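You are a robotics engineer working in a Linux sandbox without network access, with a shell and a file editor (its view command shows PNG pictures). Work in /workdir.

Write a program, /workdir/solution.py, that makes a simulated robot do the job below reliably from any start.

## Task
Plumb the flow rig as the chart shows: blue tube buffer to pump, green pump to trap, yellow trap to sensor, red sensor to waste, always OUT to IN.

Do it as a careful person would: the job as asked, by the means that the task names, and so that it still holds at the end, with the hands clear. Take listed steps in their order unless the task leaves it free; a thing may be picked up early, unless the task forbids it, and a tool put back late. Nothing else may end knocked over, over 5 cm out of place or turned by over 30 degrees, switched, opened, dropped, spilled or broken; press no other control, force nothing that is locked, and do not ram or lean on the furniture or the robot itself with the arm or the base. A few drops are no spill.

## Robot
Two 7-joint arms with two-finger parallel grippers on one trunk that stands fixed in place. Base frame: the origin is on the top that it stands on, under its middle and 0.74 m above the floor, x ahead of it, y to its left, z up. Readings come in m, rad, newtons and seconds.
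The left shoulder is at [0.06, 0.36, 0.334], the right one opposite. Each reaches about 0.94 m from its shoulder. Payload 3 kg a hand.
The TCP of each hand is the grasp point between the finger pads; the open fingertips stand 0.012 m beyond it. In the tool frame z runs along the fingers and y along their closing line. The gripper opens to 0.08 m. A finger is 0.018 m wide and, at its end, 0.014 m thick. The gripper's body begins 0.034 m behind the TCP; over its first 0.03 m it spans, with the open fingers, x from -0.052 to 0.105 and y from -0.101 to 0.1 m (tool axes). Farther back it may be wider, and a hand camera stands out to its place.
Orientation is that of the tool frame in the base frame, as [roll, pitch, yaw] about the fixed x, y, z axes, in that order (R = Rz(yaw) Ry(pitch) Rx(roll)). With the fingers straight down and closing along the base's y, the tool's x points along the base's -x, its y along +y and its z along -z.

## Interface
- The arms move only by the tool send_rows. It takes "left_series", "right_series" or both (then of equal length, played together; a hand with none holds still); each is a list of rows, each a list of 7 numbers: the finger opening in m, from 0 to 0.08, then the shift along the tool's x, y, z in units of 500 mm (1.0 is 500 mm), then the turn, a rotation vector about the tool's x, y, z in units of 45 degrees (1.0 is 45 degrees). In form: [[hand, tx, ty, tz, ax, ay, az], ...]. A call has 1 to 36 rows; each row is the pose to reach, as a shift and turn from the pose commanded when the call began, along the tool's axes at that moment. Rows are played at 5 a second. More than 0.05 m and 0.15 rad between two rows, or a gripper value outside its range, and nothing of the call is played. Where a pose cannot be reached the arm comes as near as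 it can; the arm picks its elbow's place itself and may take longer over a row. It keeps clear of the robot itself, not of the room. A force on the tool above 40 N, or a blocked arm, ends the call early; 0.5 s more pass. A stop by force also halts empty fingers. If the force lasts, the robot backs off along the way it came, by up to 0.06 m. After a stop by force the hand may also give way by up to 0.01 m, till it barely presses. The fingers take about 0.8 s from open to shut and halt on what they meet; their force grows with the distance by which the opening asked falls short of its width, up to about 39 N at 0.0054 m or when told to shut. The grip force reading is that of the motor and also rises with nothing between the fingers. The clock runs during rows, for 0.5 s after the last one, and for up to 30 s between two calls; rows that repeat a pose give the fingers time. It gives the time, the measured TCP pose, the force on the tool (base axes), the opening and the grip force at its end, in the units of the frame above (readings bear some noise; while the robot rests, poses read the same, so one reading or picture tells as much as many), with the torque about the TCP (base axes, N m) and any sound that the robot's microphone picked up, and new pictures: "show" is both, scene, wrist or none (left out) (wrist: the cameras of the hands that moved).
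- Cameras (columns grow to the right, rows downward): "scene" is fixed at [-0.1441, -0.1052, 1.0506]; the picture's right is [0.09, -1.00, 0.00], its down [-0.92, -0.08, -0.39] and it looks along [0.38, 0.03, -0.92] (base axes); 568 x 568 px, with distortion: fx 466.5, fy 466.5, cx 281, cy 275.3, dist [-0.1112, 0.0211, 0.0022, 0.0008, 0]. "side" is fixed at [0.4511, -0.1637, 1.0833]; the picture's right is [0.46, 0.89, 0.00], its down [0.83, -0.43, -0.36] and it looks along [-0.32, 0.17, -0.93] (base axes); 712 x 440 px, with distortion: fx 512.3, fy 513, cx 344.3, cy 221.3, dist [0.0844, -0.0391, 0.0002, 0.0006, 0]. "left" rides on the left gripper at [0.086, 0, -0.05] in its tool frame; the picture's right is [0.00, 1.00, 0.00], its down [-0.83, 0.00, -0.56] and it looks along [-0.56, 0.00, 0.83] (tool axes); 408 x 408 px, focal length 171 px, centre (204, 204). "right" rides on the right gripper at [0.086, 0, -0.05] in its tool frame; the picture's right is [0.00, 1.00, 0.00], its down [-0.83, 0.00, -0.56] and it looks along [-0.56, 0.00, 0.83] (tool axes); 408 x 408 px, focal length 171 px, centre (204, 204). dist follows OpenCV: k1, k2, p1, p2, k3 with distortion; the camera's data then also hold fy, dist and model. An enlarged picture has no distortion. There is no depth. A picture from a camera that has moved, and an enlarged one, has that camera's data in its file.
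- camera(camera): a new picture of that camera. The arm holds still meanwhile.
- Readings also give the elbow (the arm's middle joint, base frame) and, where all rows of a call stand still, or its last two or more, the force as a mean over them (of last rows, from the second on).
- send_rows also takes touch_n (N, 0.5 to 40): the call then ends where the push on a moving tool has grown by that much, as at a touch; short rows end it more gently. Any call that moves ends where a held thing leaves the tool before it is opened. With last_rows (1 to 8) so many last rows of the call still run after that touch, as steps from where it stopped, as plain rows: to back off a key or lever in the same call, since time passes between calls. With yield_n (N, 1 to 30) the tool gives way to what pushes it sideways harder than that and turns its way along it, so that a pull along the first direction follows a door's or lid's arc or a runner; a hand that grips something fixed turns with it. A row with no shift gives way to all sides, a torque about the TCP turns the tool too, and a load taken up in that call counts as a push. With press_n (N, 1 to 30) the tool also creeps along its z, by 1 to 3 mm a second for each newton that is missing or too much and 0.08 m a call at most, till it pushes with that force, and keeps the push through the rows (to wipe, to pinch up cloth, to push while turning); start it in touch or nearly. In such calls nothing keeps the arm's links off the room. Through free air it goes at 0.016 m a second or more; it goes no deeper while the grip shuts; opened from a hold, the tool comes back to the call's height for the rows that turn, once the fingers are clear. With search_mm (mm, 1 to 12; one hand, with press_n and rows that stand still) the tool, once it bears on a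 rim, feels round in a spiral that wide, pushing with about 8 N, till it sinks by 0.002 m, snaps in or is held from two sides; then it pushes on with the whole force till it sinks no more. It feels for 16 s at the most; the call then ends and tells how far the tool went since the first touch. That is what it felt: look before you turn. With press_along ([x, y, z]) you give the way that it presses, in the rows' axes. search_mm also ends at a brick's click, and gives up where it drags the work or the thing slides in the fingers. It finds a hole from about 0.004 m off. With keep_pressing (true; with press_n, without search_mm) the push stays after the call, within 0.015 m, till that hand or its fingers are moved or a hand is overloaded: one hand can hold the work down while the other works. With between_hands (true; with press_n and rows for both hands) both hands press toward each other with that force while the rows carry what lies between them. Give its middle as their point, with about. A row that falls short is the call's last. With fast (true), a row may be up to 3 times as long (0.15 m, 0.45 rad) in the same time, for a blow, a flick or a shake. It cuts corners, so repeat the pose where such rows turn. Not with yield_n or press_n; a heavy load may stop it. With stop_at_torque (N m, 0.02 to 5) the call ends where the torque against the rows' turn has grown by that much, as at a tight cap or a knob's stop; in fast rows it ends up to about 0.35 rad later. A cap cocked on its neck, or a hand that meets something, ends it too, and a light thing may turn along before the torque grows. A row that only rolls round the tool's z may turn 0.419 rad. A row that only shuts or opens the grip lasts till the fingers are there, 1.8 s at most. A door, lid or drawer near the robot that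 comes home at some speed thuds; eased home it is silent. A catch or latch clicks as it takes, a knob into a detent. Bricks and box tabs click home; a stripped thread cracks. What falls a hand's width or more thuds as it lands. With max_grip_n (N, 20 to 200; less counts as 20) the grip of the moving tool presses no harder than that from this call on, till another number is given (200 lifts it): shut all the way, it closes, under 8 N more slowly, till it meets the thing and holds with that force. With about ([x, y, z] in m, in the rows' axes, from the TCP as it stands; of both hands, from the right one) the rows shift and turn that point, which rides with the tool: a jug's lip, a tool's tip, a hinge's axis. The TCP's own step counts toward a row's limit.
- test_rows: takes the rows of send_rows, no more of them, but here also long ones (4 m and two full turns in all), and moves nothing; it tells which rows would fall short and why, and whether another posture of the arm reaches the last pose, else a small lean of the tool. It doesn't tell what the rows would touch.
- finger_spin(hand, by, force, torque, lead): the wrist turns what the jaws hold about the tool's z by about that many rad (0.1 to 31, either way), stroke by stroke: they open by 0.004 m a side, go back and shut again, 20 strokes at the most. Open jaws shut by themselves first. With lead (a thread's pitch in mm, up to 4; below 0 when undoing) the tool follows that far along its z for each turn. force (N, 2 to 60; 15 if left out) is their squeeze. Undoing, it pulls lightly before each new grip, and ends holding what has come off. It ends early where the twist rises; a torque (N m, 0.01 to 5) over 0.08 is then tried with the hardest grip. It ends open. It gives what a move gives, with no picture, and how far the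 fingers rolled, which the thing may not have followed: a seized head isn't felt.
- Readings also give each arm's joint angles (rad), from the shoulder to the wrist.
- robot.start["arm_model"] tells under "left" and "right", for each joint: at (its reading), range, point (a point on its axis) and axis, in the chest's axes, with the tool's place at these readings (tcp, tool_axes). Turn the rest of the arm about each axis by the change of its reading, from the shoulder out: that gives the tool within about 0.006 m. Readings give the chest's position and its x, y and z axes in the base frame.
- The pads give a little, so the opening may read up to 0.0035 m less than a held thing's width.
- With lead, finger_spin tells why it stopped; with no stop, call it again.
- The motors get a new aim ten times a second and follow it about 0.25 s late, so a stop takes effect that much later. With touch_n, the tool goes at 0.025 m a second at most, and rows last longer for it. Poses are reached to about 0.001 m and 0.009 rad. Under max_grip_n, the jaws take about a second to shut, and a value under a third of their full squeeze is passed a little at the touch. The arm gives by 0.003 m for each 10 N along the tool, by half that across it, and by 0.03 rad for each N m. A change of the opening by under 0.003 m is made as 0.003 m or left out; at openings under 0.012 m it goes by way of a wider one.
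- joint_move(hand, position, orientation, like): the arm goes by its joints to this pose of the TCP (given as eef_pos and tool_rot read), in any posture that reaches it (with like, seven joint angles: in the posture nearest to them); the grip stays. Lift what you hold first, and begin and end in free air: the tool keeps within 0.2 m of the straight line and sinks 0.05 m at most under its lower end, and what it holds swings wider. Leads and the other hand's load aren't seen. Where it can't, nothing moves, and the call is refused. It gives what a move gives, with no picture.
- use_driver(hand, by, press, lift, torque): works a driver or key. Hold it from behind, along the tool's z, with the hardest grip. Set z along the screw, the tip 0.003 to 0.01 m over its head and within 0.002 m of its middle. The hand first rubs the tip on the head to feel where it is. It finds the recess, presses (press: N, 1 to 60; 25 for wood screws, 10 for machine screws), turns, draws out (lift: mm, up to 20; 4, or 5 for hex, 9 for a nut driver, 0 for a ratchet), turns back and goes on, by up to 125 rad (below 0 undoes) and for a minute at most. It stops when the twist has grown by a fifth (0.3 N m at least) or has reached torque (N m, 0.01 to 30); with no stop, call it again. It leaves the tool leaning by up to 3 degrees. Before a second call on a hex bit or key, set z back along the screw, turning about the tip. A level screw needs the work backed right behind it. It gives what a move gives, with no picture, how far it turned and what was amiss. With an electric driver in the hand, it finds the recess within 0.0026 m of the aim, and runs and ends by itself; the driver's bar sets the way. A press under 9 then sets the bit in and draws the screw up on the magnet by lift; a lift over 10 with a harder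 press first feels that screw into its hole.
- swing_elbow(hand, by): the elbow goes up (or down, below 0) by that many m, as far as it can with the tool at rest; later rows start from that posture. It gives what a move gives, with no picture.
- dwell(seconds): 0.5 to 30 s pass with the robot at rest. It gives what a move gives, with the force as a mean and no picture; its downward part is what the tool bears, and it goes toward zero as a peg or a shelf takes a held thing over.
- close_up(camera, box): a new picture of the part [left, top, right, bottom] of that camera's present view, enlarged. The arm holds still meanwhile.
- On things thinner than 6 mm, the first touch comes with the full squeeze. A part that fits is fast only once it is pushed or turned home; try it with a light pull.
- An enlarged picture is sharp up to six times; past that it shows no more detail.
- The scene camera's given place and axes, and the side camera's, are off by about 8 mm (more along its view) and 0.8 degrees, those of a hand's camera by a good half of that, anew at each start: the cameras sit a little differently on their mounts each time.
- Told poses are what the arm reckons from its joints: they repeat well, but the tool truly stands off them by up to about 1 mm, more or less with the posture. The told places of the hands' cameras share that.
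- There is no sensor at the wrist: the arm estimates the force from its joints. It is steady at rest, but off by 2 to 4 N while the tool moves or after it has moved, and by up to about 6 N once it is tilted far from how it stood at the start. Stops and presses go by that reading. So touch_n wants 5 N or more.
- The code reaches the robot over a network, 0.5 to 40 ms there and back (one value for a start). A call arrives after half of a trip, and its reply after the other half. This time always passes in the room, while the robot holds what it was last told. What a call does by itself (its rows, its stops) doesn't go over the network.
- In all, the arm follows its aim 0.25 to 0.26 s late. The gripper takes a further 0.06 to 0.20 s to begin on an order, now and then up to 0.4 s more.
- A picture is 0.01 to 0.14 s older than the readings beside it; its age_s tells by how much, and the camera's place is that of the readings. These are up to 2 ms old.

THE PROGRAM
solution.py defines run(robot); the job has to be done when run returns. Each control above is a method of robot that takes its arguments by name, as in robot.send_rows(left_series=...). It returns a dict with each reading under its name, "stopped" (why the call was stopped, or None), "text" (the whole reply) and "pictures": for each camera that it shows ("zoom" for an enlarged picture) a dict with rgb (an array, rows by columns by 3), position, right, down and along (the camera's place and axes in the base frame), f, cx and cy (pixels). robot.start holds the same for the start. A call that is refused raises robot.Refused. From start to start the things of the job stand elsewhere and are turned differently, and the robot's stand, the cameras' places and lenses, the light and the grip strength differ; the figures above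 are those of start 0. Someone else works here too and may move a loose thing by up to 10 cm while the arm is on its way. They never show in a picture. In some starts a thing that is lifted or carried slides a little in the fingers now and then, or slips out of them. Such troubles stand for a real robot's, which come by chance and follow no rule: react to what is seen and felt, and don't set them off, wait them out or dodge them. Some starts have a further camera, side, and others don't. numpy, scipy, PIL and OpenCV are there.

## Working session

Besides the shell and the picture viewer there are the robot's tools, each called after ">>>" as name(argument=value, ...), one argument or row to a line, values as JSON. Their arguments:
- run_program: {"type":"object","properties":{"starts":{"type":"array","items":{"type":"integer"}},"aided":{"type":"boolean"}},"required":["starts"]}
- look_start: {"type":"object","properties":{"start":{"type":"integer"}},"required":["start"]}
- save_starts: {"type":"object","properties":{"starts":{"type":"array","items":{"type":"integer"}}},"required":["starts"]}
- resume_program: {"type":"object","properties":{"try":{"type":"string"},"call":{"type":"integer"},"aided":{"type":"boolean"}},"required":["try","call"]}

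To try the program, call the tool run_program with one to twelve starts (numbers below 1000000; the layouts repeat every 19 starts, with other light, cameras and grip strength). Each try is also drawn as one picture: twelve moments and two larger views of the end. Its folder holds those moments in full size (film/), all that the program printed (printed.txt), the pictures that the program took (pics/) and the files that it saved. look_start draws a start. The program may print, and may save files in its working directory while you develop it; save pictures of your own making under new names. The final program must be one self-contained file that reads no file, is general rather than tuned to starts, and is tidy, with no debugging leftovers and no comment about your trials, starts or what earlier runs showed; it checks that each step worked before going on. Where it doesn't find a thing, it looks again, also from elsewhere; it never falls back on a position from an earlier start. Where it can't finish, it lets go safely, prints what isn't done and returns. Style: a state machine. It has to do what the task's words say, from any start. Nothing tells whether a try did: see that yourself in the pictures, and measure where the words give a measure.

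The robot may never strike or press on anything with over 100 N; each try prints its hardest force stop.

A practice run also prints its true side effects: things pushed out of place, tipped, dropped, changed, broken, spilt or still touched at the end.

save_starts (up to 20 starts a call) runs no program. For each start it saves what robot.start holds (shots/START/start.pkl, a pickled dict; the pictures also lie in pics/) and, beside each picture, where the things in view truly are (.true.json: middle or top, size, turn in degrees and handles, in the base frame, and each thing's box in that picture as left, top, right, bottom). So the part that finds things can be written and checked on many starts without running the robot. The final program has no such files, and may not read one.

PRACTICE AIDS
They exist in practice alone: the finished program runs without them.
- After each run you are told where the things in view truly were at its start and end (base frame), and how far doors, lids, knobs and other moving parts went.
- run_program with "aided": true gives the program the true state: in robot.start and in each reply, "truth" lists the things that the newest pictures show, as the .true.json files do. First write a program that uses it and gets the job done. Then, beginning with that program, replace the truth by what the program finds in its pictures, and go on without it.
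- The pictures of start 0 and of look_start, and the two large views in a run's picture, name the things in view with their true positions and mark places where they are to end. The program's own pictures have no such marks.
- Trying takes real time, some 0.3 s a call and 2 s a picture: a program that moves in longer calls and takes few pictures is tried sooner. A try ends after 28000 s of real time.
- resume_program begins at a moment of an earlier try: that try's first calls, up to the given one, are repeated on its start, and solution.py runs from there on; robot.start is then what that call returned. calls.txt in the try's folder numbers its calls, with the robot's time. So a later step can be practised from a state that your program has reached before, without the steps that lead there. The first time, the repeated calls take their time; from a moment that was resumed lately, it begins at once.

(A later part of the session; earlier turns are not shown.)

>>> run_program(
  starts=[2137,2118,2196,2147,2148,2149,2150,2151,2152,2153,2155,2157],
  aided=true,
)

```text
start 2137: the program ran to its end; ended at 719 s after 488 calls; force stops 0; side effects: none; picture: runs/063_start2137/film.png
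truly, at the start (base frame, m): yellow tube middle [0.021, 0.147, 0.005]; yellow connector middle [0.126, 0.165, 0.007], turned -95.0 degrees; yellow connector middle [0.124, 0.117, 0.007], turned -92.0 degrees; red tube middle [0.106, 0.124, 0.003]; red connector middle [0.203, 0.08, 0.007], turned -128.0 degrees; red connector middle [0.172, 0.04, 0.007], turned -128.0 degrees; blue tube middle [0.121, -0.099, 0.003]; blue connector middle [0.195, -0.022, 0.007], turned -57.0 degrees; blue connector middle [0.222, -0.064, 0.007], turned -57.0 degrees; green tube middle [0.078, -0.202, 0.003]; green connector middle [0.185, -0.195, 0.007], turned -100.0 degrees; green connector middle [0.176, -0.244, 0.007], turned -100.0 degrees; plumbing chart middle [0.522, -0.015, 0.133], turned -89.0 degrees
truly, at the end (base frame, m): yellow tube middle [0.176, 0.003, 0.025]; yellow connector middle [0.269, 0.086, 0.047], turned -90.0 degrees; yellow connector middle [0.269, -0.086, 0.047], turned -90.0 degrees; red tube middle [0.171, -0.183, 0.022]; red connector middle [0.269, -0.138, 0.047], turned -90.0 degrees; red connector middle [0.269, -0.224, 0.047], turned -90.0 degrees; blue tube middle [0.18, 0.125, 0.025]; blue connector middle [0.269, 0.224, 0.047], turned -90.0 degrees; blue connector middle [0.269, 0.026, 0.047], turned -90.0 degrees; green tube middle [0.175, 0.056, 0.025]; green connector middle [0.269, 0.138, 0.047], turned -90.0 degrees; green connector middle [0.269, -0.026, 0.047], turned -90.0 degrees
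All four tubes are plugged in.
0:svtP 1:svtP 2:svtP 3:svtLsvtP 4:svtSsvtFP 5:svtP 6:svtLsvtPI 7:svtSLvtSsvtFP

start 2118: the program ran to its end; ended at 769 s after 515 calls; force stops 0; side effects: none; picture: runs/063_start2118/film.png
truly, at the start (base frame, m): yellow tube middle [0.021, 0.147, 0.005]; yellow connector middle [0.126, 0.165, 0.007], turned -95.0 degrees; yellow connector middle [0.124, 0.117, 0.007], turned -92.0 degrees; red tube middle [0.106, 0.124, 0.003]; red connector middle [0.203, 0.08, 0.007], turned -128.0 degrees; red connector middle [0.172, 0.04, 0.007], turned -128.0 degrees; blue tube middle [0.121, -0.099, 0.003]; blue connector middle [0.195, -0.022, 0.007], turned -57.0 degrees; blue connector middle [0.222, -0.064, 0.007], turned -57.0 degrees; green tube middle [0.078, -0.202, 0.003]; green connector middle [0.185, -0.195, 0.007], turned -100.0 degrees; green connector middle [0.176, -0.244, 0.007], turned -100.0 degrees; plumbing chart middle [0.522, -0.015, 0.133], turned -89.0 degrees
truly, at the end (base frame, m): yellow tube middle [0.176, 0.002, 0.025]; yellow connector middle [0.269, 0.086, 0.047], turned -90.0 degrees; yellow connector middle [0.269, -0.086, 0.047], turned -90.0 degrees; red tube middle [0.172, -0.185, 0.02]; red connector middle [0.269, -0.138, 0.047], turned -90.0 degrees; red connector middle [0.269, -0.224, 0.047], turned -91.0 degrees; blue tube middle [0.18, 0.125, 0.024]; blue connector middle [0.269, 0.224, 0.047], turned -90.0 degrees; blue connector middle [0.269, 0.026, 0.047], turned -90.0 degrees; green tube middle [0.174, 0.057, 0.025]; green connector middle [0.269, 0.138, 0.047], turned -90.0 degrees; green connector middle [0.269, -0.026, 0.046], turned -91.0 degrees
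All four tubes are plugged in.
0:svtP 1:svtP 2:svtP 3:svtLsvtP 4:svtSsvtFP 5:svtPRI 6:svtLsvtPI 7:svtSLvtSsvtFP

start 2196: the program ran to its end; ended at 1931 s after 1310 calls; force stops 1, the hardest at 40 N; side effects: none; picture: runs/063_start2196/film.png
truly, at the start (base frame, m): yellow tube middle [0.096, 0.152, 0.005]; yellow connector middle [0.165, 0.233, 0.007], turned -54.0 degrees; yellow connector middle [0.194, 0.194, 0.007], turned -53.0 degrees; red tube middle [0.105, 0.141, 0.005]; red connector middle [0.204, 0.102, 0.007], turned -126.0 degrees; red connector middle [0.174, 0.059, 0.007], turned -125.0 degrees; blue tube middle [0.058, -0.087, 0.004]; blue connector middle [0.14, -0.018, 0.007], turned -63.0 degrees; blue connector middle [0.162, -0.063, 0.007], turned -63.0 degrees; green tube middle [0.14, -0.117, 0.003]; green connector middle [0.246, -0.13, 0.007], turned -110.0 degrees; green connector middle [0.229, -0.177, 0.007], turned -110.0 degrees; plumbing chart middle [0.508, -0.004, 0.133], turned -91.0 degrees
truly, at the end (base frame, m): yellow tube middle [0.183, 0.014, 0.03]; yellow connector middle [0.269, 0.086, 0.047], turned 91.0 degrees; yellow connector middle [0.269, -0.086, 0.047], turned -90.0 degrees; red tube middle [0.212, -0.179, 0.054]; red connector middle [0.269, -0.224, 0.047], turned -89.0 degrees; red connector middle [0.269, -0.138, 0.047], turned -93.0 degrees; blue tube middle [0.18, 0.126, 0.024]; blue connector middle [0.269, 0.224, 0.046], turned -90.0 degrees; blue connector middle [0.269, 0.026, 0.047], turned -90.0 degrees; green tube middle [0.175, 0.056, 0.025]; green connector middle [0.269, 0.138, 0.047], turned -90.0 degrees; green connector middle [0.269, -0.026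, 0.047], turned -89.0 degrees
carry: the tube is caught
carry: stopped in row 1 (left hand): the arm was blocked (arm near the robot's body); the commanded pose is now the measured one
All four tubes are plugged in.
0:svtLvtPRI 1:svtP 2:svtP 3:svtLsvtP 4:svtSsvtFLvtPUHLsvtLsvtP 5:svsvsvssvtP 6:svsvsvsvsvsvsvtFLsvtPUHLvsvtPsvtLvtLvtLsvtLsvtLsvtLsvtLssvsvtLsvtP 7:svsvsvssvtLsvtLvtLsvt!ssvt!LvtPIUHLvtP

start 2147: the program ran to its end; ended at 809 s after 541 calls; force stops 0; side effects: none; picture: runs/063_start2147/film.png
truly, at the start (base frame, m): yellow tube middle [0.148, 0.188, 0.003]; yellow connector middle [0.249, 0.223, 0.007], turned -84.0 degrees; yellow connector middle [0.254, 0.173, 0.007], turned -84.0 degrees; red tube middle [0.149, 0.017, 0.003]; red connector middle [0.247, 0.064, 0.007], turned -75.0 degrees; red connector middle [0.253, 0.018, 0.007], turned -75.0 degrees; blue tube middle [0.14, -0.062, 0.003]; blue connector middle [0.248, -0.047, 0.007], turned -92.0 degrees; blue connector middle [0.239, -0.093, 0.007], turned -94.0 degrees; green tube middle [0.035, -0.101, 0.004]; green connector middle [0.134, -0.059, 0.007], turned -80.0 degrees; green connector middle [0.141, -0.112, 0.007], turned -82.0 degrees; plumbing chart middle [0.519, 0.045, 0.133], turned -86.0 degrees
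truly, at the end (base frame, m): yellow tube middle [0.235, -0.033, 0.052]; yellow connector middle [0.269, 0.086, 0.047], turned 90.0 degrees; yellow connector middle [0.268, -0.086, 0.047], turned 91.0 degrees; red tube middle [0.171, -0.183, 0.022]; red connector middle [0.269, -0.138, 0.047], turned -90.0 degrees; red connector middle [0.269, -0.224, 0.047], turned -90.0 degrees; blue tube middle [0.18, 0.125, 0.025]; blue connector middle [0.269, 0.224, 0.047], turned -90.0 degrees; blue connector middle [0.269, 0.026, 0.047], turned -90.0 degrees; green tube middle [0.175, 0.057, 0.025]; green connector middle [0.269, 0.138, 0.047], turned -90.0 degrees; green connector middle [0.269, -0.026, 0.047], turned -90.0 degrees
carry: stopped in row 6 (right hand): the arm was blocked (arm near the robot's body); the commanded pose is now the measured one
All four tubes are plugged in.
0:svtP 1:svtP 2:svtP 3:svt!LsvtP 4:svtSsvtFLsvtP 5:svtP 6:svtPPPLvtPIRI 7:svtSsvtFP

start 2148: the program ran to its end; ended at 700 s after 474 calls; force stops 0; side effects: none; picture: runs/063_start2148/film.png
truly, at the start (base frame, m): yellow tube middle [0.069, 0.117, 0.004]; yellow connector middle [0.142, 0.193, 0.007], turned -60.0 degrees; yellow connector middle [0.17, 0.155, 0.007], turned -57.0 degrees; red tube middle [0.132, 0.077, 0.003]; red connector middle [0.232, 0.041, 0.007], turned -123.0 degrees; red connector middle [0.204, -0.001, 0.007], turned -123.0 degrees; blue tube middle [0.156, -0.051, 0.003]; blue connector middle [0.26, -0.076, 0.007], turned -117.0 degrees; blue connector middle [0.237, -0.121, 0.007], turned -117.0 degrees; green tube middle [0.113, -0.227, 0.003]; green connector middle [0.215, -0.199, 0.007], turned -88.0 degrees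; green connector middle [0.217, -0.249, 0.007], turned -88.0 degrees; plumbing chart middle [0.517, -0.031, 0.133], turned -88.0 degrees
truly, at the end (base frame, m): yellow tube middle [0.178, 0.005, 0.023]; yellow connector middle [0.269, 0.086, 0.047], turned -90.0 degrees; yellow connector middle [0.269, -0.086, 0.047], turned -90.0 degrees; red tube middle [0.171, -0.183, 0.022]; red connector middle [0.269, -0.138, 0.047], turned -90.0 degrees; red connector middle [0.269, -0.224, 0.047], turned -91.0 degrees; blue tube middle [0.18, 0.125, 0.024]; blue connector middle [0.269, 0.224, 0.047], turned -90.0 degrees; blue connector middle [0.269, 0.026, 0.047], turned -90.0 degrees; green tube middle [0.175, 0.056, 0.025]; green connector middle [0.269, 0.138, 0.047], turned -90.0 degrees; green connector middle [0.269, -0.026, 0.047], turned -90.0 degrees
All four tubes are plugged in.
0:svtP 1:svtP 2:svtP 3:svtLsvtP 4:svtSsvtFP 5:svtLvtP 6:svtPI 7:svtSsvtFP

start 2149: the program ran to its end; ended at 759 s after 513 calls; force stops 0; side effects: none; picture: runs/063_start2149/film.png
truly, at the start (base frame, m): yellow tube middle [0.024, 0.2, 0.003]; yellow connector middle [0.131, 0.192, 0.007], turned -108.0 degrees; yellow connector middle [0.115, 0.145, 0.007], turned -108.0 degrees; red tube middle [0.125, 0.006, 0.005]; red connector middle [0.214, 0.067, 0.007], turned -71.0 degrees; red connector middle [0.231, 0.014, 0.007], turned -70.0 degrees; blue tube middle [0.137, 0.01, 0.004]; blue connector middle [0.238, -0.027, 0.006], turned -124.0 degrees; blue connector middle [0.209, -0.068, 0.006], turned -123.0 degrees; green tube middle [0.059, -0.181, 0.003]; green connector middle [0.162, -0.155, 0.007], turned -90.0 degrees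; green connector middle [0.163, -0.205, 0.007], turned -90.0 degrees; plumbing chart middle [0.522, -0.006, 0.133], turned -88.0 degrees
truly, at the end (base frame, m): yellow tube middle [0.176, 0.003, 0.026]; yellow connector middle [0.269, 0.086, 0.047], turned -89.0 degrees; yellow connector middle [0.269, -0.086, 0.047], turned -90.0 degrees; red tube middle [0.172, -0.184, 0.021]; red connector middle [0.269, -0.138, 0.047], turned -90.0 degrees; red connector middle [0.269, -0.224, 0.047], turned -90.0 degrees; blue tube middle [0.18, 0.125, 0.024]; blue connector middle [0.269, 0.224, 0.047], turned -90.0 degrees; blue connector middle [0.269, 0.026, 0.047], turned -90.0 degrees; green tube middle [0.175, 0.056, 0.025]; green connector middle [0.269, 0.138, 0.047], turned -90.0 degrees; green connector middle [0.269, -0.026, 0.047], turned -90.0 degrees
All four tubes are plugged in.
0:svtLsvtP 1:svtP 2:svtP 3:svtLsvtP 4:svtSsvtFP 5:svtP 6:svtLsvtPI 7:svtSsvtFPRI

start 2150: the program ran to its end; ended at 865 s after 609 calls; force stops 0; side effects: none; picture: runs/063_start2150/film.png
truly, at the start (base frame, m): yellow tube middle [0.054, 0.146, 0.005]; yellow connector middle [0.151, 0.167, 0.007], turned -99.0 degrees; yellow connector middle [0.164, 0.122, 0.007], turned -92.0 degrees; red tube middle [0.124, 0.156, 0.003]; red connector middle [0.218, 0.208, 0.007], turned -74.0 degrees; red connector middle [0.23, 0.159, 0.007], turned -75.0 degrees; blue tube middle [0.139, -0.094, 0.003]; blue connector middle [0.225, -0.03, 0.007], turned -67.0 degrees; blue connector middle [0.244, -0.076, 0.007], turned -67.0 degrees; green tube middle [0.085, -0.156, 0.004]; green connector middle [0.17, -0.092, 0.007], turned -67.0 degrees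; green connector middle [0.19, -0.138, 0.007], turned -66.0 degrees; plumbing chart middle [0.511, 0.031, 0.133], turned -93.0 degrees
truly, at the end (base frame, m): yellow tube middle [0.175, 0.049, 0.026]; yellow connector middle [0.269, 0.136, 0.047], turned -90.0 degrees; yellow connector middle [0.269, -0.036, 0.047], turned -90.0 degrees; red tube middle [0.171, -0.135, 0.022]; red connector middle [0.269, -0.088, 0.047], turned -90.0 degrees; red connector middle [0.269, -0.174, 0.047], turned -90.0 degrees; blue tube middle [0.179, 0.175, 0.025]; blue connector middle [0.269, 0.274, 0.047], turned -88.0 degrees; blue connector middle [0.269, 0.076, 0.047], turned -90.0 degrees; green tube middle [0.175, 0.106, 0.025]; green connector middle [0.269, 0.188, 0.047], turned -90.0 degrees; green connector middle [0.269, 0.024, 0.047], turned -90.0 degrees
carry: stopped in row 3 (left hand): the held thing left the tool; the commanded pose is now the measured one
take: stopped in row 3 (left hand): the held thing left the tool; the commanded pose is now the measured one
All four tubes are plugged in.
0:svtP 1:svtPRI 2:svtPR 3:svtP 4:svtSsvtFLvtP 5:svtP 6:svtPI 7:svtSsvtF!svtsvt!svtLsvtP

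start 2151: the program ran to its end; ended at 767 s after 513 calls; force stops 0; side effects: none; picture: runs/063_start2151/film.png
truly, at the start (base frame, m): yellow tube middle [0.156, 0.175, 0.003]; yellow connector middle [0.259, 0.204, 0.007], turned -88.0 degrees; yellow connector middle [0.261, 0.154, 0.007], turned -88.0 degrees; red tube middle [0.122, -0.02, 0.003]; red connector middle [0.193, 0.059, 0.007], turned -55.0 degrees; red connector middle [0.221, 0.018, 0.007], turned -55.0 degrees; blue tube middle [0.071, -0.113, 0.003]; blue connector middle [0.17, -0.073, 0.007], turned -81.0 degrees; blue connector middle [0.177, -0.122, 0.007], turned -81.0 degrees; green tube middle [0.066, -0.188, 0.003]; green connector middle [0.17, -0.166, 0.007], turned -92.0 degrees; green connector middle [0.169, -0.216, 0.007], turned -92.0 degrees; plumbing chart middle [0.52, 0.038, 0.133], turned -90.0 degrees
truly, at the end (base frame, m): yellow tube middle [0.176, -0.001, 0.028]; yellow connector middle [0.269, 0.086, 0.048], turned -88.0 degrees; yellow connector middle [0.269, -0.086, 0.047], turned -90.0 degrees; red tube middle [0.172, -0.185, 0.021]; red connector middle [0.269, -0.138, 0.047], turned -90.0 degrees; red connector middle [0.269, -0.224, 0.047], turned -91.0 degrees; blue tube middle [0.18, 0.125, 0.024]; blue connector middle [0.269, 0.224, 0.047], turned -90.0 degrees; blue connector middle [0.269, 0.026, 0.047], turned -90.0 degrees; green tube middle [0.175, 0.055, 0.025]; green connector middle [0.269, 0.138, 0.047], turned -89.0 degrees; green connector middle [0.269, -0.026, 0.047], turned -90.0 degrees
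All four tubes are plugged in.
0:svtLvtP 1:svtP 2:svtP 3:svtLsvtP 4:svtSsvtFP 5:svtLvtP 6:svtLsvtPI 7:svtSsvtFP

start 2152: the program ran to its end; ended at 784 s after 523 calls; force stops 1, the hardest at 40 N; side effects: none; picture: runs/063_start2152/film.png
truly, at the start (base frame, m): yellow tube middle [0.088, 0.118, 0.004]; yellow connector middle [0.179, 0.173, 0.007], turned -73.0 degrees; yellow connector middle [0.195, 0.126, 0.007], turned -73.0 degrees; red tube middle [0.162, 0.117, 0.003]; red connector middle [0.242, 0.188, 0.007], turned -62.0 degrees; red connector middle [0.265, 0.143, 0.007], turned -62.0 degrees; blue tube middle [0.111, -0.078, 0.003]; blue connector middle [0.216, -0.059, 0.007], turned -94.0 degrees; blue connector middle [0.213, -0.109, 0.007], turned -94.0 degrees; green tube middle [0.058, -0.185, 0.003]; green connector middle [0.145, -0.123, 0.007], turned -68.0 degrees; green connector middle [0.164, -0.169, 0.007], turned -68.0 degrees; plumbing chart middle [0.532, -0.051, 0.133], turned -91.0 degrees
truly, at the end (base frame, m): yellow tube middle [0.176, 0.001, 0.026]; yellow connector middle [0.269, 0.086, 0.047], turned -89.0 degrees; yellow connector middle [0.269, -0.086, 0.047], turned -90.0 degrees; red tube middle [0.171, -0.184, 0.022]; red connector middle [0.269, -0.138, 0.047], turned -90.0 degrees; red connector middle [0.269, -0.224, 0.047], turned -90.0 degrees; blue tube middle [0.18, 0.124, 0.024]; blue connector middle [0.269, 0.224, 0.047], turned -89.0 degrees; blue connector middle [0.269, 0.026, 0.047], turned -90.0 degrees; green tube middle [0.175, 0.056, 0.025]; green connector middle [0.269, 0.138, 0.047], turned -90.0 degrees; green connector middle [0.269, -0.026,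 0.047], turned -90.0 degrees
All four tubes are plugged in.
0:svtP 1:svtP 2:svtP 3:svtLsvtP 4:svtSsvtFP 5:svtP 6:svtLsvtPI 7:svsvtLsvtSsvtFP

start 2153: the program ran to its end; ended at 1300 s after 867 calls; force stops 0; side effects: none; picture: runs/063_start2153/film.png
truly, at the start (base frame, m): yellow tube middle [0.084, 0.117, 0.004]; yellow connector middle [0.157, 0.195, 0.007], turned -57.0 degrees; yellow connector middle [0.185, 0.154, 0.007], turned -59.0 degrees; red tube middle [0.101, 0.074, 0.004]; red connector middle [0.216, 0.074, 0.007], turned -99.0 degrees; red connector middle [0.187, 0.024, 0.007], turned -99.0 degrees; blue tube middle [0.076, -0.106, 0.003]; blue connector middle [0.179, -0.079, 0.007], turned -89.0 degrees; blue connector middle [0.18, -0.129, 0.007], turned -89.0 degrees; green tube middle [0.146, -0.151, 0.003]; green connector middle [0.255, -0.138, 0.007], turned -124.0 degrees; green connector middle [0.228, -0.179, 0.007], turned -124.0 degrees; plumbing chart middle [0.519, 0.09, 0.133], turned -94.0 degrees
truly, at the end (base frame, m): yellow tube middle [0.177, 0.002, 0.023]; yellow connector middle [0.269, 0.086, 0.047], turned -90.0 degrees; yellow connector middle [0.269, -0.086, 0.047], turned -90.0 degrees; red tube middle [0.19, -0.212, 0.03]; red connector middle [0.269, -0.224, 0.047], turned -88.0 degrees; red connector middle [0.269, -0.138, 0.047], turned -90.0 degrees; blue tube middle [0.18, 0.125, 0.024]; blue connector middle [0.269, 0.224, 0.047], turned -90.0 degrees; blue connector middle [0.269, 0.026, 0.047], turned -90.0 degrees; green tube middle [0.182, 0.036, 0.026]; green connector middle [0.269, 0.138, 0.047], turned -90.0 degrees; green connector middle [0.269, -0.026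, 0.046], turned -90.0 degrees
All four tubes are plugged in.
0:svtP 1:svtP 2:svtLsvtLsvtLsvtLsvtLsvtPRI 3:svtLsvtP 4:svtSsvtFP 5:svtP 6:svsvtLsvtLsvtPI 7:svtSLvtSsvtsvtFLsvtLsvtLsvtHLsvtP

start 2155: the program ran to its end; ended at 759 s after 517 calls; force stops 0; side effects: none; picture: runs/063_start2155/film.png
truly, at the start (base frame, m): yellow tube middle [-0.003, 0.181, 0.003]; yellow connector middle [0.104, 0.18, 0.007], turned -104.0 degrees; yellow connector middle [0.092, 0.131, 0.007], turned -104.0 degrees; red tube middle [0.118, 0.076, 0.003]; red connector middle [0.217, 0.116, 0.007], turned -81.0 degrees; red connector middle [0.225, 0.067, 0.007], turned -81.0 degrees; blue tube middle [0.156, 0.001, 0.003]; blue connector middle [0.262, -0.002, 0.007], turned -105.0 degrees; blue connector middle [0.249, -0.05, 0.007], turned -105.0 degrees; green tube middle [0.052, -0.141, 0.003]; green connector middle [0.159, -0.136, 0.007], turned -101.0 degrees; green connector middle [0.149, -0.185, 0.007], turned -101.0 degrees; plumbing chart middle [0.516, -0.032, 0.133], turned -93.0 degrees
truly, at the end (base frame, m): yellow tube middle [0.176, 0.003, 0.026]; yellow connector middle [0.269, 0.086, 0.047], turned -90.0 degrees; yellow connector middle [0.269, -0.086, 0.047], turned -91.0 degrees; red tube middle [0.171, -0.184, 0.022]; red connector middle [0.269, -0.138, 0.047], turned -90.0 degrees; red connector middle [0.269, -0.224, 0.047], turned -90.0 degrees; blue tube middle [0.18, 0.125, 0.024]; blue connector middle [0.269, 0.224, 0.047], turned -90.0 degrees; blue connector middle [0.269, 0.026, 0.047], turned -90.0 degrees; green tube middle [0.175, 0.056, 0.025]; green connector middle [0.269, 0.138, 0.047], turned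 -90.0 degrees; green connector middle [0.269, -0.026, 0.047], turned -90.0 degrees
carry: stopped in row 4 (right hand): the held thing left the tool; the commanded pose is now the measured one
All four tubes are plugged in.
0:svtsvt!svtP 1:svtP 2:svtP 3:svtLsvtP 4:svtSsvtFP 5:svtP 6:svtLsvtPI 7:svtSsvtFP

start 2157: the program ran to its end; ended at 874 s after 596 calls; force stops 0; side effects: none; picture: runs/063_start2157/film.png
truly, at the start (base frame, m): yellow tube middle [0.155, 0.105, 0.003]; yellow connector middle [0.225, 0.185, 0.007], turned -56.0 degrees; yellow connector middle [0.255, 0.145, 0.007], turned -55.0 degrees; red tube middle [0.072, 0.091, 0.005]; red connector middle [0.177, 0.071, 0.007], turned -110.0 degrees; red connector middle [0.165, 0.057, 0.007], turned -97.0 degrees; blue tube middle [0.123, -0.019, 0.003]; blue connector middle [0.221, -0.057, 0.007], turned -122.0 degrees; blue connector middle [0.195, -0.099, 0.007], turned -127.0 degrees; green tube middle [0.141, -0.197, 0.003]; green connector middle [0.248, -0.203, 0.007], turned -106.0 degrees; green connector middle [0.234, -0.251, 0.007], turned -106.0 degrees; plumbing chart middle [0.514, 0.004, 0.133], turned -90.0 degrees
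truly, at the end (base frame, m): yellow tube middle [0.177, 0.002, 0.025]; yellow connector middle [0.269, 0.086, 0.047], turned -90.0 degrees; yellow connector middle [0.269, -0.086, 0.047], turned -91.0 degrees; red tube middle [0.171, -0.186, 0.026]; red connector middle [0.269, -0.224, 0.047], turned 90.0 degrees; red connector middle [0.269, -0.138, 0.047], turned 90.0 degrees; blue tube middle [0.18, 0.126, 0.024]; blue connector middle [0.269, 0.224, 0.047], turned -90.0 degrees; blue connector middle [0.269, 0.026, 0.047], turned -90.0 degrees; green tube middle [0.175, 0.056, 0.024]; green connector middle [0.269, 0.138, 0.047], turned -90.0 degrees; green connector middle [0.269, -0.026, 0.046], turned -90.0 degrees
All four tubes are plugged in.
0:svtP 1:svtP 2:svtPRI 3:svtLsvtP 4:svtSsvsvtFP 5:svtLsvtP 6:svtLsvtPI 7:svtLsvtLsvtSsvtFP
```

```bash
cd /workdir && ls && wc -l src/*.py && md5sum solution.py dev/final_060.py && cat dev/build.sh
```

```text
__pycache__
dev
pics
runs
shots
solution.py
src
src_013
src_015
src_017
src_021
src_024
src_028
src_029
src_031
src_035
src_037
src_038
src_042
src_058b
src_059
start0
v
  210 src/a_model.py
  386 src/b_see.py
  253 src/c_plan.py
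  197 src/d_move.py
  895 src/e_job.py
 1941 total
b2296cf0dfded7c47e503f7d13ee4a52  solution.py
da4fc3ce442698ca8c33b714d3fb6b5f  dev/final_060.py
cd /workdir
cat src/a_model.py src/b_see.py src/c_plan.py src/d_move.py src/e_job.py > dev/clean.py
if [ "$1" = final ]; then cp dev/clean.py solution.py; else cat dev/clean.py dev/wrap.py > solution.py; fi
python3 -m py_compile solution.py && wc -l solution.py
```

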